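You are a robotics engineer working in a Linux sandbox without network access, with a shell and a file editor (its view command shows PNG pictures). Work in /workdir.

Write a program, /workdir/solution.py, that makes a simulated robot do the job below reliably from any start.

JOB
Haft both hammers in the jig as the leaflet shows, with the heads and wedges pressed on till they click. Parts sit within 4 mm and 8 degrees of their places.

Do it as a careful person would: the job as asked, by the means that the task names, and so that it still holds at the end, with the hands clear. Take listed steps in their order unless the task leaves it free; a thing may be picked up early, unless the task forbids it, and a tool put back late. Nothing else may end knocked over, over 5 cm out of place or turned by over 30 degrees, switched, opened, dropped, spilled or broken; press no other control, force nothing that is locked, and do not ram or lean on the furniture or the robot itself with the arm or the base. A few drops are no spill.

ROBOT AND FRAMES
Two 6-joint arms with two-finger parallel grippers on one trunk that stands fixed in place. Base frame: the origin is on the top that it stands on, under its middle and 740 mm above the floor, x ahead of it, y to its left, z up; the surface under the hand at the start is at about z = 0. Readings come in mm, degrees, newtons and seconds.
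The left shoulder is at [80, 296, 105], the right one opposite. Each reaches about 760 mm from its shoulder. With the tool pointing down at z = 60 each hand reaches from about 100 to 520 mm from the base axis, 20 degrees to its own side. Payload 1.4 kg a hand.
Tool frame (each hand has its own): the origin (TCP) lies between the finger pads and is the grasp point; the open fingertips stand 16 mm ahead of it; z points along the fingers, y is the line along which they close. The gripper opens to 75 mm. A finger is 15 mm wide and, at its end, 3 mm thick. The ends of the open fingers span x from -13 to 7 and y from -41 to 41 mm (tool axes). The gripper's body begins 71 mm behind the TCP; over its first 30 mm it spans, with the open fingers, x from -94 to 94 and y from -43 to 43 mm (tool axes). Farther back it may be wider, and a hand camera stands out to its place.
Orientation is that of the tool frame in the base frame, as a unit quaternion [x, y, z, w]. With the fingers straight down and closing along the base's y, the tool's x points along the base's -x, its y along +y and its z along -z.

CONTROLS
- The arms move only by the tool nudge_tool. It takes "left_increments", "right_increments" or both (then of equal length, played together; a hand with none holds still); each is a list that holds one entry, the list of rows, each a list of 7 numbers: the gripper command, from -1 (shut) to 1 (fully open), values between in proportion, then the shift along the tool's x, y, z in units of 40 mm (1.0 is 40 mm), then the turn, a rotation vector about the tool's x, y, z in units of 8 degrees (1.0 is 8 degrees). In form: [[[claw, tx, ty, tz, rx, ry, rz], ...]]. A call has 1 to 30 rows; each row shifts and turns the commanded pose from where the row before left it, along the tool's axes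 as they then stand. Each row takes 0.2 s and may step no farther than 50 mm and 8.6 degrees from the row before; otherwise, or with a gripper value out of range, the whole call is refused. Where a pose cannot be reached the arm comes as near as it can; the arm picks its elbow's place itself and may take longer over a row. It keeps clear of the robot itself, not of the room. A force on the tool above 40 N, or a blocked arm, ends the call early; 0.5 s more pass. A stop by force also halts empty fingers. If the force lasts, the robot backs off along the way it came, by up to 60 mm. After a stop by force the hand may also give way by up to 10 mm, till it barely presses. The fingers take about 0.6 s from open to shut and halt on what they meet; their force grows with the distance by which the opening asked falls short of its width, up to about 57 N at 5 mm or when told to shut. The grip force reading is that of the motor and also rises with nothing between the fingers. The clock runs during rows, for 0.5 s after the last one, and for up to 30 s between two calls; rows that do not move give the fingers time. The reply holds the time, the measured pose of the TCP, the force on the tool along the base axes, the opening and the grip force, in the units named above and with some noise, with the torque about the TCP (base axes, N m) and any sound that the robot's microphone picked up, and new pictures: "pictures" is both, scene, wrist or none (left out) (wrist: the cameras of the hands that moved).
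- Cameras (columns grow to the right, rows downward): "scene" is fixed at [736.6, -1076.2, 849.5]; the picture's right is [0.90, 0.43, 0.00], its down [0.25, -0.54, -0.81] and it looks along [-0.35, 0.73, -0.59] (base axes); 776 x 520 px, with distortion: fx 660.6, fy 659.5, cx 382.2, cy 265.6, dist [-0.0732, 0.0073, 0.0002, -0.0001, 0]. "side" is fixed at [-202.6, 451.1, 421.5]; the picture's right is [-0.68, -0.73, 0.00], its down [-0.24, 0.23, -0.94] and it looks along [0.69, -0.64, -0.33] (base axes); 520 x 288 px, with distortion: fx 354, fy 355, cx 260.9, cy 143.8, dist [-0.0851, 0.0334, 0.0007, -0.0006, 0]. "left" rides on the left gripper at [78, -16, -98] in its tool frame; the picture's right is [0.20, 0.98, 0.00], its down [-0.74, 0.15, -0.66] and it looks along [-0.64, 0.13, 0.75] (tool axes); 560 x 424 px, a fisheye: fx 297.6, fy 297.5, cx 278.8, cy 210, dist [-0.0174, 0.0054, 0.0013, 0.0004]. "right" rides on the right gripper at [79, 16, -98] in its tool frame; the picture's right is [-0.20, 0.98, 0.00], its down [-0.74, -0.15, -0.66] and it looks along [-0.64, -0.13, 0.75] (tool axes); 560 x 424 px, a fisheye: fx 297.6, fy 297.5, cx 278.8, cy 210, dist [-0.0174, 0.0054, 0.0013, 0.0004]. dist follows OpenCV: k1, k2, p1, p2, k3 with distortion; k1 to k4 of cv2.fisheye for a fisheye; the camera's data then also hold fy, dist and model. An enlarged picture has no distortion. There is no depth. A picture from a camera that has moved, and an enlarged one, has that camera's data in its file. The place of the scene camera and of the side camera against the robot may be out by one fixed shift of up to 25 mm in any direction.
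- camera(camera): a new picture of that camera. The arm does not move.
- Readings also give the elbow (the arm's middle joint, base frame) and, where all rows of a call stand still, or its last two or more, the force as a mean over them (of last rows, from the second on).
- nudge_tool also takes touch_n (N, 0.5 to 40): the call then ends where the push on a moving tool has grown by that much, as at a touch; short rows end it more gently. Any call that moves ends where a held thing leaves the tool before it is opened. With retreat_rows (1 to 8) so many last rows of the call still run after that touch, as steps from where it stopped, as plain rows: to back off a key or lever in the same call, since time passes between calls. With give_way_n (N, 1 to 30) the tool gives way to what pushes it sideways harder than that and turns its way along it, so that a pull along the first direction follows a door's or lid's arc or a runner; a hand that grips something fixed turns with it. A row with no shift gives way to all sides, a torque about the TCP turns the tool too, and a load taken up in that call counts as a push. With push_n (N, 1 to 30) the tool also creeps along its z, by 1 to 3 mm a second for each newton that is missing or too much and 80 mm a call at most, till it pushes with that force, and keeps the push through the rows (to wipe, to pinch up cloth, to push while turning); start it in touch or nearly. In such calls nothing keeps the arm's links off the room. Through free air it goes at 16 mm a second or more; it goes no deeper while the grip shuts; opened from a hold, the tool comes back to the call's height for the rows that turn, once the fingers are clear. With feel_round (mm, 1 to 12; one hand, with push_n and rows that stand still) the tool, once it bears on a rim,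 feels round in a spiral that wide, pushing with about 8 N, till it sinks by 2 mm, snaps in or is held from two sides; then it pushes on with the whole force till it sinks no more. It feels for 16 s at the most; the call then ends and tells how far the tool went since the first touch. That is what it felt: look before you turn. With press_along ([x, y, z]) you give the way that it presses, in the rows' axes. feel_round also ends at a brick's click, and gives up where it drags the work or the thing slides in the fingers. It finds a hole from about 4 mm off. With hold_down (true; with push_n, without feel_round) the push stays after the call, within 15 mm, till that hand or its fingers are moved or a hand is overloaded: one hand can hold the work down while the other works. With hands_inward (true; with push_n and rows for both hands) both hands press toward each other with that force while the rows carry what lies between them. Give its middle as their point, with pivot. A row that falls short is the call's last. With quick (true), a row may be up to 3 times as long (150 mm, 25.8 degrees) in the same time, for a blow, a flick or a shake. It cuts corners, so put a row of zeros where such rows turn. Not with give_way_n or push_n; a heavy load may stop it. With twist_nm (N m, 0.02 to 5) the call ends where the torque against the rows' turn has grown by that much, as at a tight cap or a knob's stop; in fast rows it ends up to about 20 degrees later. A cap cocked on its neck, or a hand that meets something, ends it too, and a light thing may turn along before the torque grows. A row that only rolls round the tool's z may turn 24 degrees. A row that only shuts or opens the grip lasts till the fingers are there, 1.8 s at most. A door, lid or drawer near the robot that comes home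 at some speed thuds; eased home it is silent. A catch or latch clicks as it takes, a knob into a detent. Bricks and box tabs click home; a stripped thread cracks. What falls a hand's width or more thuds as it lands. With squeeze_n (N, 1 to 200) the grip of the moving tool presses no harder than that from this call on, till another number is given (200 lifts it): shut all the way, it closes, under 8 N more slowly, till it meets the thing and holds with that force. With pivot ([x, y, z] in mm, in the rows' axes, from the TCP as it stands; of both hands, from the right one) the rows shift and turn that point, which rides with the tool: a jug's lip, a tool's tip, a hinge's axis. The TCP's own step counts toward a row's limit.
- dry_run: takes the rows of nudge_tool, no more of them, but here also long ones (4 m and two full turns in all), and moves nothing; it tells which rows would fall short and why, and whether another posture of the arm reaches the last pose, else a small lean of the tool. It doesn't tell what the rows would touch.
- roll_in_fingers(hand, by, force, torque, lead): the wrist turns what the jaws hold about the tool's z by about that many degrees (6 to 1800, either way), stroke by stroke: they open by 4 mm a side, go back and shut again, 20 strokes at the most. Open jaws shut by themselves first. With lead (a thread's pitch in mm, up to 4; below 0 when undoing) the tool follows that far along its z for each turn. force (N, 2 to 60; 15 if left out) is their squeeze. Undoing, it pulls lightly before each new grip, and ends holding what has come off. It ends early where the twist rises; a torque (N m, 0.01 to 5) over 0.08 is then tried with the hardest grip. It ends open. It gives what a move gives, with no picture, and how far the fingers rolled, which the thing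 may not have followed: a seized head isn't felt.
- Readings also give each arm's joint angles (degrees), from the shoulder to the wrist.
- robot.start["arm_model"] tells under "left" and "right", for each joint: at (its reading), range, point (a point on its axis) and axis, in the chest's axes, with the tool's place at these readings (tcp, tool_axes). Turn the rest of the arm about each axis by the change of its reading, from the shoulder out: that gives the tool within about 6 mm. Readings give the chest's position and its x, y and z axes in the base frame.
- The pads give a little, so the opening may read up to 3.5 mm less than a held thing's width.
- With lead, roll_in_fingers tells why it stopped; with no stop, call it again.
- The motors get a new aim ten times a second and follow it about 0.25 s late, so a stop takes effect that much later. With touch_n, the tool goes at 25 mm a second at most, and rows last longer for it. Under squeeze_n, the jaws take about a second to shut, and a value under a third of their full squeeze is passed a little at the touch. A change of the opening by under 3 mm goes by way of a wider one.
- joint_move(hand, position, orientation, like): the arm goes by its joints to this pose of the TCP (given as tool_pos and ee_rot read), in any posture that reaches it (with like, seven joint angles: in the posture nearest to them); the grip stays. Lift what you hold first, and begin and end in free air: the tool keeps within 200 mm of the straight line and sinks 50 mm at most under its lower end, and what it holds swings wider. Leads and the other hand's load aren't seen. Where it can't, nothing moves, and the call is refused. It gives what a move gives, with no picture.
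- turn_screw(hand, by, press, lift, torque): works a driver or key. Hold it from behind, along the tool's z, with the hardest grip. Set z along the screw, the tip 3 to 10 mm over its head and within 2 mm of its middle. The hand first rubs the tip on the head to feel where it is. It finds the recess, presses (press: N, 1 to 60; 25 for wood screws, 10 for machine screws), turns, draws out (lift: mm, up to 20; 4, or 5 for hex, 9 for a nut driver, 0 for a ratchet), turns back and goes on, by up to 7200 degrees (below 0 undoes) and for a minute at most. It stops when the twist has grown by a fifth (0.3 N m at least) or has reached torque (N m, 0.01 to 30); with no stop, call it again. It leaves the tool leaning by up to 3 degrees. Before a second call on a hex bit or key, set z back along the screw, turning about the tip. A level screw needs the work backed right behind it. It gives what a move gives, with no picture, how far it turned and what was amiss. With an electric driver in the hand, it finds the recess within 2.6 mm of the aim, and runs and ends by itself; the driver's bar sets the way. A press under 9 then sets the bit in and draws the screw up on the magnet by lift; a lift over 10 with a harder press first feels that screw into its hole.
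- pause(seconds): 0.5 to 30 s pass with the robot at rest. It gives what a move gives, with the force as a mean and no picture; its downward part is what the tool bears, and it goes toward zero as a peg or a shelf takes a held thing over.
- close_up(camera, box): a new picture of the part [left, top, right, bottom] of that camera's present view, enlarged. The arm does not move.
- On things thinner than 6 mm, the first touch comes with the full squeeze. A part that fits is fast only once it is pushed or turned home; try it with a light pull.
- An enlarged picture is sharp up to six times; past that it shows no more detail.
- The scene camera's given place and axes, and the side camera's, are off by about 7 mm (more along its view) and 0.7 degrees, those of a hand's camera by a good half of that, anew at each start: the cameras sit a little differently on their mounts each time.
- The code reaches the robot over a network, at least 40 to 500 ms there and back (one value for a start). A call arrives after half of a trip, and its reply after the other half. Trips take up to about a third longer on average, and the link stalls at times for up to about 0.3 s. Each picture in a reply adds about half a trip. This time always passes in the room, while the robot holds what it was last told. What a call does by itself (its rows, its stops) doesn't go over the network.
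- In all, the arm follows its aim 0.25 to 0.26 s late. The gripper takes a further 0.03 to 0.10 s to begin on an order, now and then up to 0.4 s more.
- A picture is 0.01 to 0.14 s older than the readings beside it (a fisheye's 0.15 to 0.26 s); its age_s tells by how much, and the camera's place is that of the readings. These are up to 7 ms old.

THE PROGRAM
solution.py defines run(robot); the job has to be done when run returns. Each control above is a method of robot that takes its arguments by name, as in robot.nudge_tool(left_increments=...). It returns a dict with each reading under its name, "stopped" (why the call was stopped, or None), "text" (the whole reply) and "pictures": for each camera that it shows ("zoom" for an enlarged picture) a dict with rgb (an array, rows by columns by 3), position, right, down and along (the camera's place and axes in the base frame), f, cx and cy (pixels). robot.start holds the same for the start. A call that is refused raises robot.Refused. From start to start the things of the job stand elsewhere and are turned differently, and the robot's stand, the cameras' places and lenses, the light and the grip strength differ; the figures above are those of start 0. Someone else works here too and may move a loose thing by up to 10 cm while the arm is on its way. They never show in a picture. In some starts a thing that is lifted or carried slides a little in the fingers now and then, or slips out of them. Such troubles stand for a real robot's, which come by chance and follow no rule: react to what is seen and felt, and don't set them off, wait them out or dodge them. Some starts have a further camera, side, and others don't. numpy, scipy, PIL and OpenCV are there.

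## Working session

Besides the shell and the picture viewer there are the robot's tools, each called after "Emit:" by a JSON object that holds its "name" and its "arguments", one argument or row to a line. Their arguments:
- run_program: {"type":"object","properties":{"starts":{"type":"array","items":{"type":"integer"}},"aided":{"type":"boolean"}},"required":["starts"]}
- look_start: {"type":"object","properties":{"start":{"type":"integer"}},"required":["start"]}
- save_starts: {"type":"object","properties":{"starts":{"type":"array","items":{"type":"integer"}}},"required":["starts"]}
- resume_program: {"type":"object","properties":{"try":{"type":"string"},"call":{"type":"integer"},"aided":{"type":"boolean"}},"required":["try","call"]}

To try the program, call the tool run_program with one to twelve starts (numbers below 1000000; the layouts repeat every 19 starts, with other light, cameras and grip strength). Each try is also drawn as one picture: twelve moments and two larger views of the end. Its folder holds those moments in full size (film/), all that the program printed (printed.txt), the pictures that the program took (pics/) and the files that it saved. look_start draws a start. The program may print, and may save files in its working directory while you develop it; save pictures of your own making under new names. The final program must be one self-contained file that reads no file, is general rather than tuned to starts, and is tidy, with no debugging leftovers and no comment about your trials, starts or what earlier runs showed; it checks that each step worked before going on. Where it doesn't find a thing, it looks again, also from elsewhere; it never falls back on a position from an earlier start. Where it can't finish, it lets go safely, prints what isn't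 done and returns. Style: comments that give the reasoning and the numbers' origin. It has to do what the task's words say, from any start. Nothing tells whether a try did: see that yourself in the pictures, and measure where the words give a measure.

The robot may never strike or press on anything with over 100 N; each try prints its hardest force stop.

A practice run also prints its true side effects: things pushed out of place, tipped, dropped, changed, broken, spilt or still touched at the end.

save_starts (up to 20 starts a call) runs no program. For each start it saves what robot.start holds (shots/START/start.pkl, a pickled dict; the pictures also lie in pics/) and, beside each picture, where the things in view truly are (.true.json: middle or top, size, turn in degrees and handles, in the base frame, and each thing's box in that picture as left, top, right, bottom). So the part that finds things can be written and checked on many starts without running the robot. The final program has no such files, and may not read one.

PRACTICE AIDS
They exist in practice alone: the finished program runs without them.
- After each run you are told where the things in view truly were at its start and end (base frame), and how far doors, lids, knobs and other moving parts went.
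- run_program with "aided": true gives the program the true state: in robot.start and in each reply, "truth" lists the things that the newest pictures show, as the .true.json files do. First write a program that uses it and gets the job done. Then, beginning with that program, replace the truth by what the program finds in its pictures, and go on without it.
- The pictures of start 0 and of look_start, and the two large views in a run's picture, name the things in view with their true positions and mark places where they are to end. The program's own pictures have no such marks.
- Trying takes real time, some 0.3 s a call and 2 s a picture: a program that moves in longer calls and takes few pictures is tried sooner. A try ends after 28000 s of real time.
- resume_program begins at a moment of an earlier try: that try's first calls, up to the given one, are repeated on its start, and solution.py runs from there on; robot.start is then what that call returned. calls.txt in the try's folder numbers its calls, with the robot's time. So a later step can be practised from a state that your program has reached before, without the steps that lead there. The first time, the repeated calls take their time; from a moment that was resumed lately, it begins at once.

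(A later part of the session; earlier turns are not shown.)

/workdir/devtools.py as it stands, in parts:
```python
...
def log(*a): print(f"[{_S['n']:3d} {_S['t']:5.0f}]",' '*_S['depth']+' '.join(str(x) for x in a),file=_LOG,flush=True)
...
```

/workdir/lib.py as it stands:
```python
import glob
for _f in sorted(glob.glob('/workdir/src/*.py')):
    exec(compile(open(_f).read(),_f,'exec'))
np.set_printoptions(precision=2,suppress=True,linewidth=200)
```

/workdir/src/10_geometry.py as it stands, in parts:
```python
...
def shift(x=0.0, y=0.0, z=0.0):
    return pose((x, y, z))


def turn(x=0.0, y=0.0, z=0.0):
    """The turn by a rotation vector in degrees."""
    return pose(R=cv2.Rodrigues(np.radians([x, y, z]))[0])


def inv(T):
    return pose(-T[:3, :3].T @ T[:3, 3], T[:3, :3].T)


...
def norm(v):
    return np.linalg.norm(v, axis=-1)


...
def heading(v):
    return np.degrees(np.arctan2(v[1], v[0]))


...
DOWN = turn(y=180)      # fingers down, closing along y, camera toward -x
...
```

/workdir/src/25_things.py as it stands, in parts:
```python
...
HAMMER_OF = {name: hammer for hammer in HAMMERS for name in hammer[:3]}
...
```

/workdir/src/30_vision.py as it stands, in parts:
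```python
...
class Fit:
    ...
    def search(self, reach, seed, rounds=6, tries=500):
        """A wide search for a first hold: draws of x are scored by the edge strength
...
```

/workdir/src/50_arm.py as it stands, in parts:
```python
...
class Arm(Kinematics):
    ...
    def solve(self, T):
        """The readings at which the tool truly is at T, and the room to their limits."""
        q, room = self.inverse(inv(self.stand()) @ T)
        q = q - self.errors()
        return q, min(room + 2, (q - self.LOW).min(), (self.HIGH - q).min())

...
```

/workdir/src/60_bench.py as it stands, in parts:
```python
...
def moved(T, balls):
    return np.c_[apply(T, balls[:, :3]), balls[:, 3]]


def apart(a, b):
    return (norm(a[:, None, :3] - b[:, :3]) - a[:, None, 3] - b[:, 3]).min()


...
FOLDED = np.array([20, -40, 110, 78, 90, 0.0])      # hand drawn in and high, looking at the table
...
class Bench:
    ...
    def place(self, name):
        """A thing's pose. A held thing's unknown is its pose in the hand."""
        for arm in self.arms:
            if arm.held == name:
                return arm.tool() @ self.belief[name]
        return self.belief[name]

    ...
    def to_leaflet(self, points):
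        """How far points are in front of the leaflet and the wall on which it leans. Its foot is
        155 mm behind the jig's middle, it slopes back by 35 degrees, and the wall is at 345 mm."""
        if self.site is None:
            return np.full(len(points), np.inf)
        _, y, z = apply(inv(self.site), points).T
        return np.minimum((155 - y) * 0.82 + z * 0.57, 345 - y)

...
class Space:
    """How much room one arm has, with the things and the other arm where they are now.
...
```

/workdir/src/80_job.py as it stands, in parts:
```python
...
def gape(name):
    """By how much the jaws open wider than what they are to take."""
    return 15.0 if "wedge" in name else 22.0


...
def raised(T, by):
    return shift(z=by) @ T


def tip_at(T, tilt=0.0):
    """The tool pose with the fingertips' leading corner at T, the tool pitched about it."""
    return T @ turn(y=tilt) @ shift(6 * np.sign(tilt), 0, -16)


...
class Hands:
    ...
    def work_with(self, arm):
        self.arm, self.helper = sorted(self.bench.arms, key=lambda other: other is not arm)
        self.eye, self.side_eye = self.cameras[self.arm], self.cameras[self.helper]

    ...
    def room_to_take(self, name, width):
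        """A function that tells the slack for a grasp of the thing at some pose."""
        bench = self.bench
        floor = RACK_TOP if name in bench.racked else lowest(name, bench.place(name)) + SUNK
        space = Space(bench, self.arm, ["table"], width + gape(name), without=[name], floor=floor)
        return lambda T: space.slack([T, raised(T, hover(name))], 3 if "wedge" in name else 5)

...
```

Emit:
{"name": "run_program", "arguments": {
  "starts": [51,52,53,54,55,56,57,58,59,60,61,62],
  "aided": true
}}

```text
start 51: the program ran to its end; ended at 601 s after 323 calls; force stops 0; side effects: none; picture: runs/027_start51/film.png
truly, at the start (base frame, mm): short hickory shaft middle [501.0, 246.0, 9.0], turned -132.0 degrees; long ash shaft middle [285.0, 7.0, 11.0], turned -135.0 degrees; ball pein head middle [467.0, 396.0, 12.0], turned 144.0 degrees; narrow wedge middle [373.0, 246.0, 23.0], turned -166.0 degrees; cross pein head middle [252.0, -125.0, 14.0], turned 90.0 degrees; wide wedge middle [331.0, 236.0, 23.0], turned -166.0 degrees; wedge rack middle [352.0, 241.0, 11.0], turned -166.0 degrees; hafting jig middle [395.0, 128.0, 37.0], turned -135.0 degrees; leaflet middle [575.0, -51.0, 133.0], turned -135.0 degrees
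truly, at the end (base frame, mm): short hickory shaft middle [441.0, 174.0, 139.0], turned -135.0 degrees; long ash shaft middle [349.0, 82.0, 152.0], turned -135.0 degrees; ball pein head middle [442.0, 175.0, 252.0], turned -135.0 degrees; narrow wedge middle [441.0, 174.0, 265.0], turned -138.0 degrees; cross pein head middle [346.0, 79.0, 276.0], turned -134.0 degrees; wide wedge middle [349.0, 82.0, 290.0], turned -137.0 degrees; wedge rack middle [349.0, 241.0, 11.0], turned -164.0 degrees; hafting jig middle [395.0, 128.0, 37.0], turned -135.0 degrees; leaflet middle [575.0, -51.0, 133.0], turned -135.0 degrees
Both hammers are hafted.

start 52: the program ran to its end; ended at 734 s after 341 calls; force stops 0; side effects: none; picture: runs/027_start52/film.png
truly, at the start (base frame, mm): short hickory shaft middle [493.0, 287.0, 9.0], turned -136.0 degrees; long ash shaft middle [285.0, 7.0, 11.0], turned -135.0 degrees; ball pein head middle [642.0, 285.0, 12.0], turned -141.0 degrees; narrow wedge middle [285.0, 233.0, 23.0], turned -112.0 degrees; cross pein head middle [184.0, -38.0, 14.0], turned -153.0 degrees; wide wedge middle [269.0, 192.0, 23.0], turned -112.0 degrees; wedge rack middle [277.0, 213.0, 11.0], turned -112.0 degrees; hafting jig middle [395.0, 128.0, 37.0], turned -135.0 degrees; leaflet middle [592.0, -42.0, 133.0], turned -136.0 degrees
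truly, at the end (base frame, mm): short hickory shaft middle [442.0, 174.0, 139.0], turned -135.0 degrees; long ash shaft middle [349.0, 82.0, 152.0], turned -135.0 degrees; ball pein head middle [442.0, 175.0, 252.0], turned -134.0 degrees; narrow wedge middle [442.0, 174.0, 265.0], turned -138.0 degrees; cross pein head middle [346.0, 79.0, 276.0], turned -135.0 degrees; wide wedge middle [350.0, 82.0, 290.0], turned -136.0 degrees; wedge rack middle [277.0, 213.0, 11.0], turned -111.0 degrees; hafting jig middle [395.0, 128.0, 37.0], turned -135.0 degrees
Trouble with the ball pein head: it slipped out of the left hand.
Trouble with the cross pein head: neither arm can take the cross pein head as it lies.
Trouble with the cross pein head: the cross pein head is out of reach.
Both hammers are hafted.

start 53: the program ran to its end; ended at 617 s after 326 calls; force stops 0; side effects: none; picture: runs/027_start53/film.png
truly, at the start (base frame, mm): short hickory shaft middle [282.0, -22.0, 9.0], turned -42.0 degrees; long ash shaft middle [523.0, -245.0, 11.0], turned -45.0 degrees; ball pein head middle [281.0, 92.0, 12.0], turned 65.0 degrees; narrow wedge middle [266.0, -125.0, 23.0], turned -44.0 degrees; cross pein head middle [638.0, -313.0, 14.0], turned 130.0 degrees; wide wedge middle [298.0, -156.0, 23.0], turned -44.0 degrees; hafting jig middle [402.0, -135.0, 37.0], turned -45.0 degrees; wedge rack middle [282.0, -140.0, 11.0], turned -44.0 degrees; leaflet middle [582.0, 44.0, 133.0], turned -45.0 degrees
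truly, at the end (base frame, mm): short hickory shaft middle [356.0, -89.0, 139.0], turned -47.0 degrees; long ash shaft middle [448.0, -181.0, 152.0], turned -47.0 degrees; ball pein head middle [356.0, -89.0, 252.0], turned -44.0 degrees; narrow wedge middle [356.0, -89.0, 265.0], turned -48.0 degrees; cross pein head middle [452.0, -185.0, 276.0], turned -45.0 degrees; wide wedge middle [448.0, -181.0, 290.0], turned -45.0 degrees; wedge rack middle [279.0, -142.0, 11.0], turned -45.0 degrees; hafting jig middle [402.0, -135.0, 37.0], turned -45.0 degrees
Both hammers are hafted.

start 54: the program ran to its end; ended at 921 s after 425 calls; force stops 0; side effects: none; picture: runs/027_start54/film.png
truly, at the start (base frame, mm): short hickory shaft middle [448.0, 294.0, 9.0], turned -136.0 degrees; long ash shaft middle [250.0, 42.0, 11.0], turned -135.0 degrees; ball pein head middle [509.0, 342.0, 12.0], turned -13.0 degrees; narrow wedge middle [334.0, 283.0, 23.0], turned -159.0 degrees; cross pein head middle [179.0, -18.0, 14.0], turned -36.0 degrees; wide wedge middle [292.0, 267.0, 23.0], turned -159.0 degrees; wedge rack middle [313.0, 275.0, 11.0], turned -159.0 degrees; hafting jig middle [360.0, 163.0, 37.0], turned -135.0 degrees; leaflet middle [536.0, -25.0, 133.0], turned -134.0 degrees
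truly, at the end (base frame, mm): short hickory shaft middle [406.0, 209.0, 139.0], turned -136.0 degrees; long ash shaft middle [314.0, 118.0, 152.0], turned -137.0 degrees; ball pein head middle [407.0, 210.0, 252.0], turned -136.0 degrees; narrow wedge middle [406.0, 210.0, 265.0], turned -136.0 degrees; cross pein head middle [311.0, 114.0, 276.0], turned -134.0 degrees; wide wedge middle [314.0, 118.0, 290.0], turned -140.0 degrees; wedge rack middle [313.0, 274.0, 11.0], turned -158.0 degrees; hafting jig middle [360.0, 163.0, 37.0], turned -135.0 degrees; leaflet middle [536.0, -25.0, 133.0], turned -134.0 degrees
Trouble with the ball pein head: the ball pein head is not where it was.
Trouble with the ball pein head: it slipped out of the left hand.
Trouble with the cross pein head: neither arm can take the cross pein head as it lies.
Trouble with the cross pein head: the cross pein head is out of reach.
Trouble with the cross pein head: it slipped out of the left hand.
Both hammers are hafted.

start 55: the program ran to its end; ended at 768 s after 353 calls; force stops 0; side effects: none; picture: runs/027_start55/film.png
truly, at the start (base frame, mm): short hickory shaft middle [529.0, 273.0, 9.0], turned -110.0 degrees; long ash shaft middle [285.0, 7.0, 11.0], turned -135.0 degrees; ball pein head middle [428.0, 432.0, 12.0], turned -110.0 degrees; narrow wedge middle [364.0, 229.0, 23.0], turned -151.0 degrees; cross pein head middle [190.0, -154.0, 14.0], turned -74.0 degrees; wide wedge middle [325.0, 208.0, 23.0], turned -151.0 degrees; wedge rack middle [344.0, 218.0, 11.0], turned -151.0 degrees; hafting jig middle [395.0, 128.0, 37.0], turned -135.0 degrees; leaflet middle [575.0, -51.0, 133.0], turned -135.0 degrees
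truly, at the end (base frame, mm): short hickory shaft middle [441.0, 174.0, 139.0], turned -133.0 degrees; long ash shaft middle [349.0, 82.0, 152.0], turned -139.0 degrees; ball pein head middle [442.0, 175.0, 252.0], turned -135.0 degrees; narrow wedge middle [441.0, 174.0, 265.0], turned -134.0 degrees; cross pein head middle [346.0, 78.0, 276.0], turned -135.0 degrees; wide wedge middle [349.0, 82.0, 290.0], turned -141.0 degrees; wedge rack middle [346.0, 220.0, 11.0], turned -149.0 degrees; hafting jig middle [395.0, 128.0, 37.0], turned -135.0 degrees; leaflet middle [575.0, -51.0, 133.0], turned -135.0 degrees
Both hammers are hafted.

start 56: the program ran to its end; ended at 657 s after 358 calls; force stops 0; side effects: none; picture: runs/027_start56/film.png
truly, at the start (base frame, mm): short hickory shaft middle [281.0, -15.0, 9.0], turned -42.0 degrees; long ash shaft middle [523.0, -245.0, 11.0], turned -45.0 degrees; ball pein head middle [84.0, -90.0, 12.0], turned 68.0 degrees; narrow wedge middle [259.0, -163.0, 23.0], turned -35.0 degrees; cross pein head middle [279.0, -315.0, 14.0], turned -138.0 degrees; wide wedge middle [295.0, -188.0, 23.0], turned -35.0 degrees; hafting jig middle [402.0, -135.0, 37.0], turned -45.0 degrees; wedge rack middle [277.0, -176.0, 11.0], turned -35.0 degrees; leaflet middle [590.0, 46.0, 133.0], turned -45.0 degrees
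truly, at the end (base frame, mm): short hickory shaft middle [356.0, -89.0, 139.0], turned -45.0 degrees; long ash shaft middle [448.0, -181.0, 152.0], turned -47.0 degrees; ball pein head middle [355.0, -89.0, 252.0], turned -42.0 degrees; narrow wedge middle [356.0, -89.0, 265.0], turned -44.0 degrees; cross pein head middle [452.0, -184.0, 276.0], turned -44.0 degrees; wide wedge middle [448.0, -181.0, 290.0], turned -44.0 degrees; wedge rack middle [274.0, -176.0, 11.0], turned -36.0 degrees; hafting jig middle [402.0, -135.0, 37.0], turned -45.0 degrees
Both hammers are hafted.

start 57: the program ran to its end; ended at 561 s after 338 calls; force stops 0; side effects: none; picture: runs/027_start57/film.png
truly, at the start (base frame, mm): short hickory shaft middle [196.0, -76.0, 9.0], turned -46.0 degrees; long ash shaft middle [523.0, -245.0, 11.0], turned -45.0 degrees; ball pein head middle [148.0, 6.0, 12.0], turned -151.0 degrees; narrow wedge middle [252.0, -153.0, 23.0], turned -30.0 degrees; cross pein head middle [596.0, -296.0, 14.0], turned -145.0 degrees; wide wedge middle [290.0, -174.0, 23.0], turned -30.0 degrees; hafting jig middle [402.0, -135.0, 37.0], turned -45.0 degrees; wedge rack middle [271.0, -164.0, 11.0], turned -30.0 degrees; leaflet middle [572.0, 61.0, 133.0], turned -45.0 degrees
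truly, at the end (base frame, mm): short hickory shaft middle [356.0, -89.0, 139.0], turned -47.0 degrees; long ash shaft middle [448.0, -181.0, 152.0], turned -45.0 degrees; ball pein head middle [355.0, -88.0, 252.0], turned -46.0 degrees; narrow wedge middle [356.0, -89.0, 265.0], turned -46.0 degrees; cross pein head middle [451.0, -184.0, 276.0], turned -44.0 degrees; wide wedge middle [448.0, -181.0, 290.0], turned -42.0 degrees; wedge rack middle [268.0, -163.0, 11.0], turned -31.0 degrees; hafting jig middle [402.0, -135.0, 37.0], turned -45.0 degrees; leaflet middle [572.0, 61.0, 133.0], turned -45.0 degrees
Both hammers are hafted.

start 58: the program ran to its end; ended at 631 s after 341 calls; force stops 0; side effects: none; picture: runs/027_start58/film.png
truly, at the start (base frame, mm): short hickory shaft middle [470.0, 220.0, 9.0], turned -134.0 degrees; long ash shaft middle [250.0, -28.0, 11.0], turned -135.0 degrees; ball pein head middle [588.0, 316.0, 12.0], turned 124.0 degrees; narrow wedge middle [350.0, 253.0, 23.0], turned -121.0 degrees; cross pein head middle [130.0, -50.0, 14.0], turned 125.0 degrees; wide wedge middle [328.0, 215.0, 23.0], turned -121.0 degrees; wedge rack middle [339.0, 234.0, 11.0], turned -121.0 degrees; hafting jig middle [360.0, 93.0, 37.0], turned -135.0 degrees; leaflet middle [539.0, -87.0, 133.0], turned -135.0 degrees
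truly, at the end (base frame, mm): short hickory shaft middle [406.0, 139.0, 139.0], turned -138.0 degrees; long ash shaft middle [314.0, 47.0, 152.0], turned -137.0 degrees; ball pein head middle [407.0, 139.0, 252.0], turned -136.0 degrees; narrow wedge middle [406.0, 139.0, 265.0], turned -141.0 degrees; cross pein head middle [310.0, 43.0, 276.0], turned -136.0 degrees; wide wedge middle [314.0, 47.0, 290.0], turned -138.0 degrees; wedge rack middle [333.0, 235.0, 11.0], turned -119.0 degrees; hafting jig middle [360.0, 93.0, 37.0], turned -135.0 degrees; leaflet middle [539.0, -87.0, 133.0], turned -135.0 degrees
Both hammers are hafted.

start 59: the program ran to its end; ended at 739 s after 455 calls; force stops 0; side effects: none; picture: runs/027_start59/film.png
truly, at the start (base frame, mm): short hickory shaft middle [209.0, 11.0, 9.0], turned -33.0 degrees; long ash shaft middle [453.0, -245.0, 11.0], turned -45.0 degrees; ball pein head middle [125.0, 112.0, 12.0], turned -104.0 degrees; narrow wedge middle [219.0, -155.0, 23.0], turned -45.0 degrees; cross pein head middle [623.0, -242.0, 14.0], turned 144.0 degrees; wide wedge middle [250.0, -186.0, 23.0], turned -45.0 degrees; hafting jig middle [332.0, -135.0, 37.0], turned -45.0 degrees; wedge rack middle [235.0, -171.0, 11.0], turned -45.0 degrees; leaflet middle [511.0, 44.0, 133.0], turned -45.0 degrees
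truly, at the end (base frame, mm): short hickory shaft middle [286.0, -89.0, 139.0], turned -47.0 degrees; long ash shaft middle [378.0, -181.0, 152.0], turned -49.0 degrees; ball pein head middle [285.0, -89.0, 252.0], turned -47.0 degrees; narrow wedge middle [285.0, -89.0, 265.0], turned -45.0 degrees; cross pein head middle [382.0, -184.0, 276.0], turned -44.0 degrees; wide wedge middle [378.0, -181.0, 290.0], turned -46.0 degrees; wedge rack middle [223.0, -170.0, 11.0], turned -46.0 degrees; hafting jig middle [332.0, -135.0, 37.0], turned -45.0 degrees; leaflet middle [511.0, 44.0, 133.0], turned -45.0 degrees
Trouble with the cross pein head: it slipped out of the right hand.
Both hammers are hafted.

start 60: the program ran to its end; ended at 636 s after 341 calls; force stops 0; side effects: none; picture: runs/027_start60/film.png
truly, at the start (base frame, mm): short hickory shaft middle [233.0, -33.0, 9.0], turned -34.0 degrees; long ash shaft middle [523.0, -245.0, 11.0], turned -45.0 degrees; ball pein head middle [184.0, 40.0, 12.0], turned 23.0 degrees; narrow wedge middle [247.0, -206.0, 23.0], turned -33.0 degrees; cross pein head middle [663.0, -305.0, 14.0], turned 116.0 degrees; wide wedge middle [284.0, -230.0, 23.0], turned -33.0 degrees; hafting jig middle [402.0, -135.0, 37.0], turned -45.0 degrees; wedge rack middle [266.0, -218.0, 11.0], turned -33.0 degrees; leaflet middle [594.0, 42.0, 133.0], turned -45.0 degrees
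truly, at the end (base frame, mm): short hickory shaft middle [356.0, -89.0, 139.0], turned -45.0 degrees; long ash shaft middle [448.0, -181.0, 152.0], turned -47.0 degrees; ball pein head middle [356.0, -88.0, 252.0], turned -41.0 degrees; narrow wedge middle [356.0, -89.0, 265.0], turned -43.0 degrees; cross pein head middle [452.0, -184.0, 276.0], turned -44.0 degrees; wide wedge middle [448.0, -181.0, 290.0], turned -45.0 degrees; wedge rack middle [266.0, -217.0, 11.0], turned -35.0 degrees; hafting jig middle [402.0, -135.0, 37.0], turned -45.0 degrees
Trouble with the ball pein head: the ball pein head is not where it was.
Both hammers are hafted.

start 61: the program ran to its end; ended at 1140 s after 637 calls; force stops 0; side effects: none; picture: runs/027_start61/film.png
truly, at the start (base frame, mm): short hickory shaft middle [545.0, 241.0, 9.0], turned -142.0 degrees; long ash shaft middle [250.0, 42.0, 11.0], turned -135.0 degrees; ball pein head middle [554.0, 511.0, 12.0], turned -176.0 degrees; narrow wedge middle [294.0, 295.0, 23.0], turned -141.0 degrees; cross pein head middle [229.0, 323.0, 14.0], turned 35.0 degrees; wide wedge middle [260.0, 267.0, 23.0], turned -141.0 degrees; hafting jig middle [360.0, 163.0, 37.0], turned -135.0 degrees; wedge rack middle [277.0, 281.0, 11.0], turned -141.0 degrees; leaflet middle [483.0, -81.0, 133.0], turned -135.0 degrees
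truly, at the end (base frame, mm): short hickory shaft middle [405.0, 210.0, 139.0], turned 47.0 degrees; long ash shaft middle [314.0, 117.0, 152.0], turned -133.0 degrees; ball pein head middle [406.0, 210.0, 252.0], turned -135.0 degrees; narrow wedge middle [406.0, 210.0, 265.0], turned -137.0 degrees; cross pein head middle [311.0, 114.0, 276.0], turned -131.0 degrees; wide wedge middle [314.0, 117.0, 290.0], turned -135.0 degrees; wedge rack middle [245.0, 258.0, 11.0], turned -148.0 degrees; hafting jig middle [360.0, 163.0, 37.0], turned -135.0 degrees; leaflet middle [483.0, -81.0, 133.0], turned -135.0 degrees
Trouble with the hickory shaft: it slipped out of the left hand.
Trouble with the ash shaft: it slipped out of the left hand.
Trouble with the cross pein head: it slipped out of the left hand.
Trouble with the cross pein head: neither arm can take the cross pein head as it lies.
Trouble with the cross pein head: neither arm can take the cross pein head as it lies.
Trouble with the cross pein head: the cross pein head is upside down.
Trouble with the narrow wedge: the rack is not where it was.
Both hammers are hafted.

start 62: the program ran to its end; ended at 656 s after 374 calls; force stops 0; side effects: none; picture: runs/027_start62/film.png
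truly, at the start (base frame, mm): short hickory shaft middle [230.0, -62.0, 9.0], turned -49.0 degrees; long ash shaft middle [523.0, -245.0, 11.0], turned -45.0 degrees; ball pein head middle [164.0, -5.0, 12.0], turned 67.0 degrees; narrow wedge middle [338.0, -245.0, 23.0], turned -10.0 degrees; cross pein head middle [543.0, -405.0, 14.0], turned 135.0 degrees; wide wedge middle [381.0, -253.0, 23.0], turned -10.0 degrees; wedge rack middle [360.0, -249.0, 11.0], turned -10.0 degrees; hafting jig middle [402.0, -135.0, 37.0], turned -45.0 degrees; leaflet middle [582.0, 44.0, 133.0], turned -45.0 degrees
truly, at the end (base frame, mm): short hickory shaft middle [356.0, -89.0, 139.0], turned -49.0 degrees; long ash shaft middle [448.0, -181.0, 152.0], turned -48.0 degrees; ball pein head middle [356.0, -89.0, 252.0], turned -44.0 degrees; narrow wedge middle [356.0, -89.0, 265.0], turned -48.0 degrees; cross pein head middle [452.0, -184.0, 276.0], turned -45.0 degrees; wide wedge middle [448.0, -181.0, 290.0], turned -45.0 degrees; wedge rack middle [354.0, -247.0, 11.0], turned -11.0 degrees; hafting jig middle [402.0, -135.0, 37.0], turned -45.0 degrees
Trouble with the ball pein head: the ball pein head is not where it was.
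Both hammers are hafted.
```

```bash
cd /workdir; for s in 52 54; do echo == $s; grep -nE ">>|TROUBLE|choose.*head" runs/027_start$s/log.txt | grep -A22 -m1 "mount_head cross" | cut -c1-190; done
```

```text
== 52
265:[194   438]  >> mount_head cross pein head cpu 100
266:[194   438]   >> lay_ready cross pein head  cpu 100
267:[194   438]    >> move cross pein head      cpu 100
269:[195   443]     TROUBLE neither arm can take the cross pein head as it lies
271:[195   443]  >> recover cross pein head  cpu 101
272:[195   443]   >> free_hand cpu 101
273:[196   445]   >> sweep cross pein head cpu 101
275:[196   445]   >> make_room cross pein head cpu 101
276:[196   445]    TROUBLE the cross pein head is out of reach
278:[196   445]  >> recover cross pein head  cpu 101
279:[196   445]   >> free_hand cpu 101
280:[197   447]   >> check_jig cpu 101
282:[198   447]   >> find ['cross pein head']  cpu 101
293:[212   478]    choose left cross pein head cros0.48/169 cros0.98/167 cros0.47/170 cros0.66/155 at [184.  -42.8  13.1] err [ 0.  -4.8 -0.9] true yaw -153.0 tilt 0 yaw -153.2 tilt 0.2
294:[212   478]    choose left cross pein head cros0.98/168 cros0.71/168 at [184.3 -41.5  13.5] err [ 0.3 -3.5 -0.5] true yaw -153.0 tilt 0 yaw -153.2 tilt 0.1
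296:[212   478]  >> mount_head cross pein head cpu 120
297:[212   478]   >> lay_ready cross pein head  cpu 120
298:[212   478]    >> move cross pein head      cpu 120
299:[212   478]     >> take cross pein head   cpu 121
300:[212   478]      >> seize cross pein head   cpu 121
310:[221   499]     >> lay_down   cpu 122
317:[230   522]   >> take cross pein head   cpu 124
318:[230   522]    >> seize cross pein head   cpu 124
== 54
301:[237   537]  >> mount_head cross pein head cpu 116
302:[237   537]   >> lay_ready cross pein head  cpu 116
303:[237   537]    >> move cross pein head      cpu 116
305:[238   542]     TROUBLE neither arm can take the cross pein head as it lies
307:[238   542]  >> recover cross pein head  cpu 117
308:[238   542]   >> free_hand cpu 117
309:[239   544]   >> sweep cross pein head cpu 117
311:[239   544]   >> make_room cross pein head cpu 118
312:[239   544]    TROUBLE the cross pein head is out of reach
314:[239   544]  >> recover cross pein head  cpu 118
315:[239   544]   >> free_hand cpu 118
316:[240   546]   >> check_jig cpu 118
320:[243   551]   >> find ['cross pein head']  cpu 119
323:[247   558]    choose left cross pein head cros0.59/168 cros0.96/170 cros0.49/166 cros0.67/167 at [173.2 -20.8  13. ] err [-5.8 -2.8 -1. ] true yaw -36.0 tilt 0 yaw -35.5 tilt 0.1
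324:[247   558]    choose left cross pein head cros0.94/169 cros0.66/168 at [173.  -19.9  13.4] err [-6.  -1.9 -0.6] true yaw -36.0 tilt 0 yaw -35.5 tilt 0.1
326:[247   558]  >> mount_head cross pein head cpu 123
327:[247   558]   >> lay_ready cross pein head  cpu 123
328:[247   558]    >> move cross pein head      cpu 123
329:[247   558]     >> take cross pein head   cpu 124
330:[247   558]      >> seize cross pein head   cpu 124
339:[256   584]      TROUBLE it slipped out of the left hand
341:[256   584]  >> recover cross pein head  cpu 126
342:[256   584]   >> free_hand cpu 126
```

```bash
cd /workdir && grep -nE ">>|TROUBLE|choose.*(head|rack)|see.*rack" runs/027_start61/log.txt | grep -vE "lower|release|measure|sits|check |press|touch_down" | cut -c1-170 | sed -n 1,110p | awk 'NR>32'
```

```text
155:[120   260]   >> free_hand cpu 87
158:[123   265]   >> check_jig cpu 87
160:[124   265]   >> find ['ash shaft']  cpu 88
165:[128   269]  >> stand_shaft ash shaft cpu 91
166:[128   269]   >> take ash shaft   cpu 91
167:[128   269]    >> seize ash shaft   cpu 91
180:[142   301]   >> enter ash shaft ['jig']    cpu 95
227:[187   358] >> insist  ball pein head cpu 104
229:[188   362]  >> mount_head ball pein head cpu 104
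230:[188   362]   >> lay_ready ball pein head  cpu 104
231:[188   362]    >> move ball pein head      cpu 104
232:[188   362]     >> take ball pein head   cpu 105
233:[188   362]      >> seize ball pein head   cpu 105
243:[197   380]     >> lay_down   cpu 108
250:[205   395]   >> take ball pein head   cpu 108
251:[205   395]    >> seize ball pein head   cpu 108
261:[213   410]   >> enter ball pein head ['hickory shaft']    cpu 111
320:[266   482]   >> drive_home ball pein head cpu 120
348:[282   508] >> insist  cross pein head cpu 125
350:[283   514]  >> mount_head cross pein head cpu 125
351:[283   514]   >> lay_ready cross pein head  cpu 125
352:[283   514]    >> move cross pein head      cpu 125
353:[283   514]     >> take cross pein head   cpu 127
354:[283   514]      >> seize cross pein head   cpu 127
364:[290   529]     >> lay_down   cpu 129
371:[296   543]   >> take cross pein head   cpu 130
372:[296   543]    >> seize cross pein head   cpu 130
382:[305   561]   >> enter cross pein head ['ash shaft']    cpu 132
384:[307   568]    TROUBLE it slipped out of the left hand
386:[307   568]  >> recover cross pein head  cpu 134
387:[307   568]   >> free_hand cpu 134
389:[310   573]   >> check_jig cpu 134
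391:[311   573]   >> find ['cross pein head']  cpu 134
394:[314   576]    choose left cross pein head cros0.98/149 cros0.42/150 cros0.70/122 cros0.50/129 at [322.4 297.7  12.9] err [-1.6 -1.3 -1.1] true yaw 83.0 tilt 180 yaw 
395:[314   576]    choose left cross pein head cros0.98/149 cros0.70/125 at [322.5 297.5  13.3] err [-1.5 -1.5 -0.7] true yaw 83.0 tilt 180 yaw 83.4 tilt 0.0
397:[314   576]  >> mount_head cross pein head cpu 137
398:[314   576]   >> lay_ready cross pein head  cpu 137
399:[314   576]    >> move cross pein head      cpu 138
401:[315   584]     TROUBLE neither arm can take the cross pein head as it lies
403:[315   584]  >> recover cross pein head  cpu 138
404:[315   584]   >> free_hand cpu 138
405:[316   585]   >> sweep cross pein head cpu 138
413:[322   598]   >> check_jig cpu 139
415:[323   598]   >> find ['cross pein head']  cpu 139
418:[327   603]    choose left cross pein head cros0.97/160 cros0.51/152 cros0.72/160 cros0.42/154 at [326.1 322.7  13. ] err [-0.9 -0.3 -1. ] true yaw 123.0 tilt 180 yaw
419:[327   603]    choose left cross pein head cros0.97/162 cros0.73/162 at [326.6 322.4  13.4] err [-0.4 -0.6 -0.6] true yaw 123.0 tilt 180 yaw 123.6 tilt 0.1
421:[327   603]  >> mount_head cross pein head cpu 143
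422:[327   603]   >> lay_ready cross pein head  cpu 143
423:[327   603]    >> move cross pein head      cpu 143
425:[328   611]     TROUBLE neither arm can take the cross pein head as it lies
427:[328   611]  >> recover cross pein head  cpu 144
428:[328   611]   >> free_hand cpu 144
429:[329   613]   >> sweep cross pein head cpu 144
437:[335   628]   >> check_jig cpu 145
439:[336   628]   >> find ['cross pein head']  cpu 145
442:[340   634]    choose left cross pein head cros0.99/162 cros0.56/163 cros0.68/162 cros0.51/163 at [340.8 311.   12.9] err [-1.2 -3.  -1.1] true yaw 81.0 tilt 180 yaw 
443:[340   634]    choose left cross pein head cros0.99/161 cros0.69/163 at [341.  311.   13.3] err [-1.  -3.  -0.7] true yaw 81.0 tilt 180 yaw 81.0 tilt 0.0
445:[340   634]  >> mount_head cross pein head cpu 149
446:[340   634]   >> lay_ready cross pein head  cpu 149
447:[340   634]    >> move cross pein head      cpu 149
448:[340   634]     >> take cross pein head   cpu 151
449:[340   634]      >> seize cross pein head   cpu 151
459:[348   653]     >> lay_down   cpu 152
466:[356   670]   >> take cross pein head   cpu 153
467:[356   670]    >> seize cross pein head   cpu 153
477:[364   685]   >> enter cross pein head ['ash shaft']    cpu 155
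506:[388   723]   >> drive_home cross pein head cpu 160
547:[423   776]   >> seize cross pein head    cpu 164
555:[430   793]   >> pull cross pein head cpu 166
559:[433   797]    TROUBLE the cross pein head is upside down
561:[433   797]  >> recover cross pein head  cpu 167
562:[433   797]   >> free_hand cpu 167
563:[434   800]    >> put_aside cpu 167
564:[434   800]     >> lay_down   cpu 168
571:[443   821]   >> check_jig cpu 171
573:[444   821]   >> find ['cross pein head']  cpu 171
576:[448   827]    choose left cross pein head cros0.69/164 cros0.46/161 cros0.96/169 cros0.55/148 at [378.2 364.   12.9] err [ 0.2 -1.  -1.1] true yaw 150.0 tilt 90 yaw 
577:[448   827]    choose left cross pein head cros0.66/170 cros0.96/169 at [378.7 364.2  13.3] err [ 0.7 -0.8 -0.7] true yaw 150.0 tilt 90 yaw 149.9 tilt 90.0
```

```bash
cd /workdir && ls runs/027_start52/ck_* runs/027_start54/ck_* | xargs -n1 basename | tr '\n' ' '; cat > /tmp/ck.py <<'E'
import sys; sys.path.insert(0,'/workdir')
from lib import *
import lib,pickle
def load(path):
    class U(pickle.Unpickler):
        def persistent_load(s,n): return getattr(lib,n)
        def find_class(s,m,n): return getattr(lib,n) if hasattr(lib,n) and not m.startswith(('numpy','scipy','collections','builtins')) else super().find_class(m,n)
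    return U(open(path,'rb')).load()
def parts(sp,q):
    self=sp
    links, tool = self.bench.links(self.arm, q)
    near, hand = moved(tool, np.vstack([self.tips, self.load])), moved(tool, self.hand)
    balls = np.vstack([near, hand, *links[2:], links[1][2:]])
    local = balls[:, :3] @ self.frames[:, :3, :3].transpose(0, 2, 1) + self.frames[:, None, :3, 3]
    gaps = norm(np.maximum(np.abs(local) - self.halves, 0)) - balls[:, 3]
    gaps[self.touched, :len(near)] = np.inf
    own = np.vstack([self.plate, *links[:2], links[2][:4]])
    k,b=np.unravel_index(gaps.argmin(),gaps.shape)
    return dict(things=(round(gaps.min(),1),inv(self.frames[k])[:3,3].round(),balls[b].round()),table=round((balls[:, 2] - balls[:, 3])[len(near) * self.touches_table:].min(),1),
       leaf=round((self.bench.to_leaflet(balls[:, :3]) - balls[:, 3])[len(self.tips) * self.touches_table:].min(),1),
       others=round(apart(balls[len(self.tips) - 4:], self.others) - 15,1),own=round(2 * (apart(np.vstack([near[len(self.tips) - 4:], hand]), own) - 1.5),1))
E
cat > /tmp/c1.py <<'E'
import sys; sys.path.insert(0,'/tmp')
from ck import *
for path in sys.argv[1:]:
    job=load(path); bench=job.bench; name='cross pein head'; hammer=HAMMER_OF[name]
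    T=bench.place(name); print(path,T[:3,3],heading(T[:3,0]),'foot',job.belief['left','foot'][:3,3],job.belief['right','foot'][:3,3],[a.q.round() for a in bench.arms])
    side=0
    grasps = [((yaw,pitch,roll), turn(x=-side) @ turn(z=yaw) @ tip_at(
                shift(-4 + pitch / 6, 0, 9.5 - hammer.head_height / 2 + abs(roll) / 6) @ DOWN @ turn(x=roll), pitch))
                      for yaw in (0, 180) for pitch in range(-45, 36, 5) for roll in (0, -8, 8, -16, 16, -24, 24)]
    for arm in bench.arms:
        job.work_with(arm); job.helper.q=FOLDED.copy(); f=job.room_to_take(name,hammer.head_width)
        r=sorted([(f(T@g),k,g) for k,g in grasps],key=lambda r:-r[0])[:3]
        sp=Space(bench, arm, ["table"], hammer.head_width + gape(name), without=[name], floor=5)
        for s,k,g in r[:2]:
            print(arm.hand,round(s,1),k)
            for P in (T@g,raised(T@g,40)):
                q,room=arm.solve(P); print('    ',q.round(),round(room,1),parts(sp,q))
E
OMP_NUM_THREADS=1 python3 /tmp/c1.py runs/027_start52/ck_rec195.pkl runs/027_start54/ck_rec238.pkl
```

```text
ck_ashshaft.pkl ck_ballhead.pkl ck_crosshead.pkl ck_hickoryshaft.pkl ck_narrowwedge.pkl ck_rec120.pkl ck_rec195.pkl ck_rec196.pkl ck_widewedge.pkl ck_ashshaft.pkl ck_ballhead.pkl ck_crosshead.pkl ck_hickoryshaft.pkl ck_narrowwedge.pkl ck_rec139.pkl ck_rec175.pkl ck_rec238.pkl ck_rec239.pkl ck_rec256.pkl ck_widewedge.pkl runs/027_start52/ck_rec195.pkl [406.12 186.23  13.42] 44.863214984036134 foot [ 56.73 301.57   1.83] [  65.8  -301.69    1.44] [array([ 19., -40., 110.,  78.,  90.,  -1.]), array([ 21., -39., 109.,  78.,  91.,   1.])]
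left -0.1 (180, 25, 24)
     [  37.   39.   86.   76.  118. -102.] 11.5 {'things': (np.float64(-35.5), array([351.,  78., 152.]), array([340.,  86., 244.,  38.])), 'table': np.float64(16.5), 'leaf': np.float64(103.5), 'others': np.float64(173.9), 'own': np.float64(135.9)}
     [  37.   36.   82.   84.  118. -102.] 3.9 {'things': (np.float64(-36.5), array([351.,  78., 152.]), array([362.,  70., 277.,  38.])), 'table': np.float64(56.5), 'leaf': np.float64(126.3), 'others': np.float64(173.8), 'own': np.float64(121.2)}
left -0.4 (180, 5, 16)
     [  28.   35.   84.   76.  100. -111.] 7.5 {'things': (np.float64(-15.4), array([423., 147., 252.]), array([421., 107., 255.,  38.])), 'table': np.float64(31.9), 'leaf': np.float64(135.6), 'others': np.float64(191.3), 'own': np.float64(139.9)}
     [  28.   33.   78.   84.  100. -111.] 3.6 {'things': (np.float64(-17.5), array([423., 147., 252.]), array([411., 112., 253.,  38.])), 'table': np.float64(71.9), 'leaf': np.float64(158.5), 'others': np.float64(191.3), 'own': np.float64(124.0)}
right -0.3 (0, -30, -8)
     [54. 58. 43. 45. 87. 10.] 10.4 {'things': (np.float64(-36.7), array([351.,  78., 152.]), array([338.,  67., 262.,  38.])), 'table': np.float64(35.6), 'leaf': np.float64(146.9), 'others': np.float64(120.0), 'own': np.float64(182.0)}
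     [54. 62. 27. 58. 87. 10.] 3.7 {'things': (np.float64(-33.1), array([351.,  78., 152.]), array([338.,  66., 294.,  38.])), 'table': np.float64(75.6), 'leaf': np.float64(146.4), 'others': np.float64(109.5), 'own': np.float64(164.3)}
right -1.6 (0, -35, 24)
     [ 65.  62.  39.  46. 119.   2.] 8.5 {'things': (np.float64(-9.0), array([397., 123.,  44.]), array([391., 154.,  69.,   9.])), 'table': np.float64(26.1), 'leaf': np.float64(167.1), 'others': np.float64(46.1), 'own': np.float64(175.6)}
     [ 65.  67.  20.  60. 119.   2.] 2.4 {'things': (np.float64(-2.2), array([397., 123.,  44.]), array([411., 161.,  72.,   2.])), 'table': np.float64(66.1), 'leaf': np.float64(162.3), 'others': np.float64(26.0), 'own': np.float64(155.7)}
runs/027_start54/ck_rec238.pkl [280.61 146.27  13.01] 45.437592325759475 foot [ 55.07 303.1    1.58] [  54.28 -303.48    2.22] [array([ 20., -40., 110.,  78.,  90.,   0.]), array([ 20., -40., 111.,  77.,  91.,   1.])]
left -0.0 (0, 30, -16)
     [16. 33. 98. 76. 72. 59.] 11.8 {'things': (np.float64(-38.0), array([401., 211., 139.]), array([401., 207., 235.,  38.])), 'table': np.float64(14.2), 'leaf': np.float64(127.5), 'others': np.float64(212.6), 'own': np.float64(133.0)}
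     [16. 30. 93. 84. 72. 59.] 4.0 {'things': (np.float64(-38.0), array([401., 211., 139.]), array([396., 209., 185.,  38.])), 'table': np.float64(54.2), 'leaf': np.float64(150.4), 'others': np.float64(211.2), 'own': np.float64(117.5)}
left -0.7 (180, 5, 24)
     [ 46.  27.  99.  76.  95. -91.] 11.5 {'things': (np.float64(-14.0), array([309., 119., 152.]), array([306., 114., 105.,  14.])), 'table': np.float64(27.1), 'leaf': np.float64(112.3), 'others': np.float64(150.6), 'own': np.float64(134.2)}
     [ 46.  24.  94.  85.  95. -91.] 3.3 {'things': (np.float64(-14.0), array([309., 119., 152.]), array([306., 114., 145.,  14.])), 'table': np.float64(67.1), 'leaf': np.float64(135.1), 'others': np.float64(151.2), 'own': np.float64(117.6)}
right -0.8 (0, -10, -8)
     [61. 56. 43. 69. 88. 17.] 10.3 {'things': (np.float64(-38.0), array([309., 119., 152.]), array([300., 123., 269.,  38.])), 'table': np.float64(38.0), 'leaf': np.float64(129.8), 'others': np.float64(62.8), 'own': np.float64(150.7)}
     [61. 61. 25. 82. 88. 17.] 3.2 {'things': (np.float64(-37.1), array([309., 119., 152.]), array([304., 131., 266.,  38.])), 'table': np.float64(78.0), 'leaf': np.float64(125.4), 'others': np.float64(53.6), 'own': np.float64(125.1)}
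right -0.9 (0, -15, 8)
     [ 67.  56.  43.  69. 105.  19.] 10.3 {'things': (np.float64(-12.4), array([309., 119., 152.]), array([289., 117.,  93.,  14.])), 'table': np.float64(37.7), 'leaf': np.float64(141.4), 'others': np.float64(21.6), 'own': np.float64(149.3)}
     [ 67.  61.  24.  83. 105.  19.] 3.1 {'things': (np.float64(-12.2), array([309., 119., 152.]), array([289., 117., 133.,  14.])), 'table': np.float64(77.7), 'leaf': np.float64(137.3), 'others': np.float64(8.0), 'own': np.float64(123.3)}
```

```bash
cd /workdir && for s in 52 54; do grep -nE "choose" runs/027_start$s/log.txt | head -14| cut -c1-220; done; echo; cat > /tmp/ch.py <<'E'
import re,glob,sys,numpy as np
rows=[]
for p in sorted(glob.glob(f'/workdir/runs/{sys.argv[1]}/log.txt')):
    for l in open(p):
        m=re.search(r'choose (\w+) (\w+ pein head|\w+ shaft|rack|jig) (.*?) at \[.*?err \[(.*?)\]',l)
        if m:
            sh=max((float(a),int(b)) for a,b in re.findall(r'([\d.]+)/(\d+)',m.group(3)))
            e=np.linalg.norm([float(x) for x in m.group(4).split()]); rows.append((m.group(2),sh,e,m.group(1),p.split('/')[-2],l[1:4]))
        elif re.search(r'choose (\w+) (\w+ pein head|\w+ shaft|rack|jig) ',l): 
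            m=re.search(r'choose (\w+) (\w+ pein head|\w+ shaft|rack|jig) (.*?) at',l)
            sh=max((float(a),int(b)) for a,b in re.findall(r'([\d.]+)/(\d+)',m.group(3)))
            rows.append((m.group(2),sh,-1,m.group(1),p.split('/')[-2],l[1:4]))
for n in sorted({r[0] for r in rows}):
    good=sorted(r[1] for r in rows if r[0]==n and 0<=r[2]<25); print(n,len(good),'lowest good',good[:8])
    print('   bad',[r[1:] for r in rows if r[0]==n and not 0<=r[2]<25])
E
python3 /tmp/ch.py '027_*'; python3 /tmp/ch.py '02[05]_*' | cut -c1-600
```

```text
5:[  7    10]   choose left jig jig0.98/213 at [399.4 117.4  37. ] err [  4.4 -10.6  -0. ] true yaw -135.0 tilt 0 yaw -137.5 tilt 0.0
22:[ 24    53]  choose left rack rack1.00/106 at [278.8 211.8  10.1] err [ 1.8 -1.2 -0.9] true yaw -112.0 tilt 0 yaw -112.0 tilt 0.0
23:[ 25    53]  choose left ash shaft ash 0.37/176 ash 0.90/204 at [286.2   3.1  10.9] err [ 1.2 -3.9 -0.1] true yaw -135.0 tilt 90 yaw -135.5 tilt 90.1
24:[ 26    53]  choose left None hick0.42/195 hick0.70/181 [573.5 200.7]
25:[ 27    53]  choose left None hick0.49/112 hick0.35/160 [626.  121.5]
26:[ 28    53]  choose left ball pein head ball0.71/150 ball0.94/149 ball0.54/140 ball0.55/145 cros0.30/161 cros0.33/127 cros0.26/175 cros0.29/162 at [646.7 280.6  12. ] err [ 4.7 -4.4 -0. ] true yaw -141.0 tilt 0 yaw -1
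27:[ 28    53]  choose left ball pein head ball0.94/149 ball0.68/150 at [647.  280.6  12. ] err [ 5.  -4.4 -0. ] true yaw -141.0 tilt 0 yaw -141.0 tilt 0.0
28:[ 29    53]  choose left cross pein head cros0.74/78 cros0.67/91 cros0.69/69 cros0.65/97 at [410.5 191.4  13. ] err [226.5 229.4  -1. ] true yaw -153.0 tilt 0 yaw 44.8 tilt 0.0
29:[ 29    53]  choose left cross pein head cros0.72/80 cros0.65/69 at [410.  191.5  13.4] err [226.  229.5  -0.6] true yaw -153.0 tilt 0 yaw 44.9 tilt 0.0
32:[ 34    88]  choose left hickory shaft hick0.43/225 hick0.85/215 at [497.1 286.7   9. ] err [ 4.1 -0.3 -0. ] true yaw -136.0 tilt 90 yaw -136.8 tilt 90.0
172:[127   310]    choose left ball pein head ball0.51/154 ball0.67/158 ball0.63/152 ball0.95/150 at [516.8 324.2  11.5] err [ 0.8 -2.8  0.5] true yaw -169.0 tilt 90 yaw -169.6 tilt 90.0
173:[127   310]    choose left ball pein head ball0.68/159 ball0.94/150 at [516.6 324.1  11.5] err [ 0.6 -2.9  0.5] true yaw -169.0 tilt 90 yaw -169.6 tilt 90.0
285:[203   452]    choose scene None cros0.19/172 cros0.33/132 cros0.28/128 cros0.48/118 [482.1 644.2]
286:[204   452]    choose scene None cros0.46/93 cros0.47/92 cros0.37/115 cros0.34/110 [420.4 579.9]
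5:[  7    10]   choose left jig jig1.00/207 at [361.1 158.1  37. ] err [ 1.1 -4.9 -0. ] true yaw -135.0 tilt 0 yaw -135.8 tilt 0.0
22:[ 24    53]  choose left rack rack1.00/106 at [311.5 278.4  10. ] err [-1.5  3.4 -1. ] true yaw -159.0 tilt 0 yaw 21.1 tilt 0.0
23:[ 25    53]  choose left ash shaft ash 0.37/170 ash 0.85/210 at [250.   42.5  10.9] err [-0.   0.5 -0.1] true yaw -135.0 tilt 90 yaw -134.7 tilt 90.0
24:[ 26    53]  choose left None hick0.50/125 hick0.54/178 [561.3 167.9]
25:[ 27    53]  choose left None hick0.38/201 hick0.40/182 [498.3 237.9]
26:[ 28    53]  choose left ball pein head ball0.56/129 ball0.91/130 ball0.36/137 ball0.69/122 cros0.23/152 cros0.27/138 cros0.23/165 cros0.25/140 at [508.9 346.   12. ] err [-0.1  4.  -0. ] true yaw -13.0 tilt 0 yaw -12
27:[ 28    53]  choose left ball pein head ball0.91/130 ball0.69/122 at [509.3 346.1  12. ] err [ 0.3  4.1 -0. ] true yaw -13.0 tilt 0 yaw -12.9 tilt 0.0
28:[ 29    53]  choose left None cros0.24/106 cros0.49/69 cros0.69/70 cros0.67/112 [349.1 238.2]
29:[ 30    53]  choose left cross pein head cros0.72/104 cros0.73/64 cros0.33/122 cros0.66/67 at [290.3 149.7  13. ] err [111.3 167.7  -1. ] true yaw -36.0 tilt 0 yaw 45.4 tilt 0.0
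30:[ 30    53]  choose left None cros0.72/104 cros0.65/105 [286.9 146.3]
33:[ 35    99]  choose left hickory shaft hick0.40/236 hick0.92/236 at [447.1 299.2   9. ] err [-0.9  5.2 -0. ] true yaw -136.0 tilt 90 yaw -135.8 tilt 90.0
177:[147   336]    choose left ball pein head ball0.49/172 ball0.88/171 ball0.24/146 ball0.61/150 at [443.7 317.3  12. ] err [-2.3  4.3 -0. ] true yaw -20.0 tilt 0 yaw -19.9 tilt 0.0
178:[147   336]    choose left ball pein head ball0.88/171 ball0.62/150 at [443.7 317.3  12. ] err [-2.3  4.3 -0. ] true yaw -20.0 tilt 0 yaw -19.9 tilt 0.0
226:[185   428]    choose left ball pein head ball0.83/170 ball0.40/171 ball0.94/170 ball0.51/173 at [346.8 402.7  11.5] err [-9.2  3.7  0.5] true yaw 117.0 tilt 90 yaw 118.1 tilt 90.0

ash shaft 13 lowest good [(0.77, 189), (0.79, 182), (0.8, 144), (0.85, 210), (0.88, 176), (0.88, 247), (0.89, 190), (0.9, 192)]
   bad []
ball pein head 34 lowest good [(0.84, 124), (0.84, 125), (0.85, 133), (0.87, 133), (0.88, 171), (0.88, 171), (0.89, 161), (0.89, 162)]
   bad []
cross pein head 36 lowest good [(0.89, 166), (0.9, 168), (0.9, 169), (0.91, 167), (0.93, 156), (0.94, 142), (0.94, 142), (0.94, 169)]
   bad [((0.74, 78), np.float64(322.3780544640097), 'left', '027_start52', ' 29'), ((0.72, 80), np.float64(322.09720582457714), 'left', '027_start52', ' 29'), ((0.73, 64), np.float64(201.27588032350025), 'left', '027_start54', ' 30')]
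hickory shaft 13 lowest good [(0.75, 174), (0.78, 159), (0.85, 215), (0.86, 216), (0.88, 200), (0.88, 213), (0.89, 243), (0.9, 186)]
   bad []
jig 12 lowest good [(0.73, 184), (0.92, 200), (0.96, 202), (0.98, 178), (0.98, 213), (0.99, 170), (0.99, 177), (0.99, 183)]
   bad []
rack 13 lowest good [(0.96, 106), (0.97, 106), (0.97, 106), (0.98, 106), (0.98, 106), (0.99, 106), (1.0, 105), (1.0, 106)]
   bad []
ash shaft 27 lowest good [(0.73, 184), (0.81, 171), (0.82, 224), (0.84, 169), (0.84, 219), (0.84, 239), (0.85, 167), (0.86, 160)]
   bad []
ball pein head 39 lowest good [(0.78, 120), (0.8, 76), (0.84, 73), (0.84, 165), (0.84, 182), (0.86, 156), (0.87, 124), (0.87, 125)]
   bad []
cross pein head 38 lowest good [(0.72, 178), (0.73, 119), (0.73, 172), (0.75, 171), (0.79, 115), (0.8, 185), (0.82, 171), (0.82, 176)]
   bad []
hickory shaft 27 lowest good [(0.64, 194), (0.74, 182), (0.77, 199), (0.78, 165), (0.81, 237), (0.84, 209), (0.85, 177), (0.86, 176)]
   bad []
jig 22 lowest good [(0.81, 191), (0.9, 191), (0.92, 208), (0.96, 185), (0.96, 186), (0.96, 198), (0.96, 200), (0.98, 173)]
   bad [((0.98, 190), np.float64(29.13365751154496), 'left', '020_start11', '  8'), ((0.99, 192), np.float64(29.25542684699712), 'left', '025_start30', '  8')]
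rack 209 lowest good [(0.91, 106), (0.91, 106), (0.91, 106), (0.91, 106), (0.91, 106), (0.92, 106), (0.93, 106), (0.94, 106)]
   bad []
```

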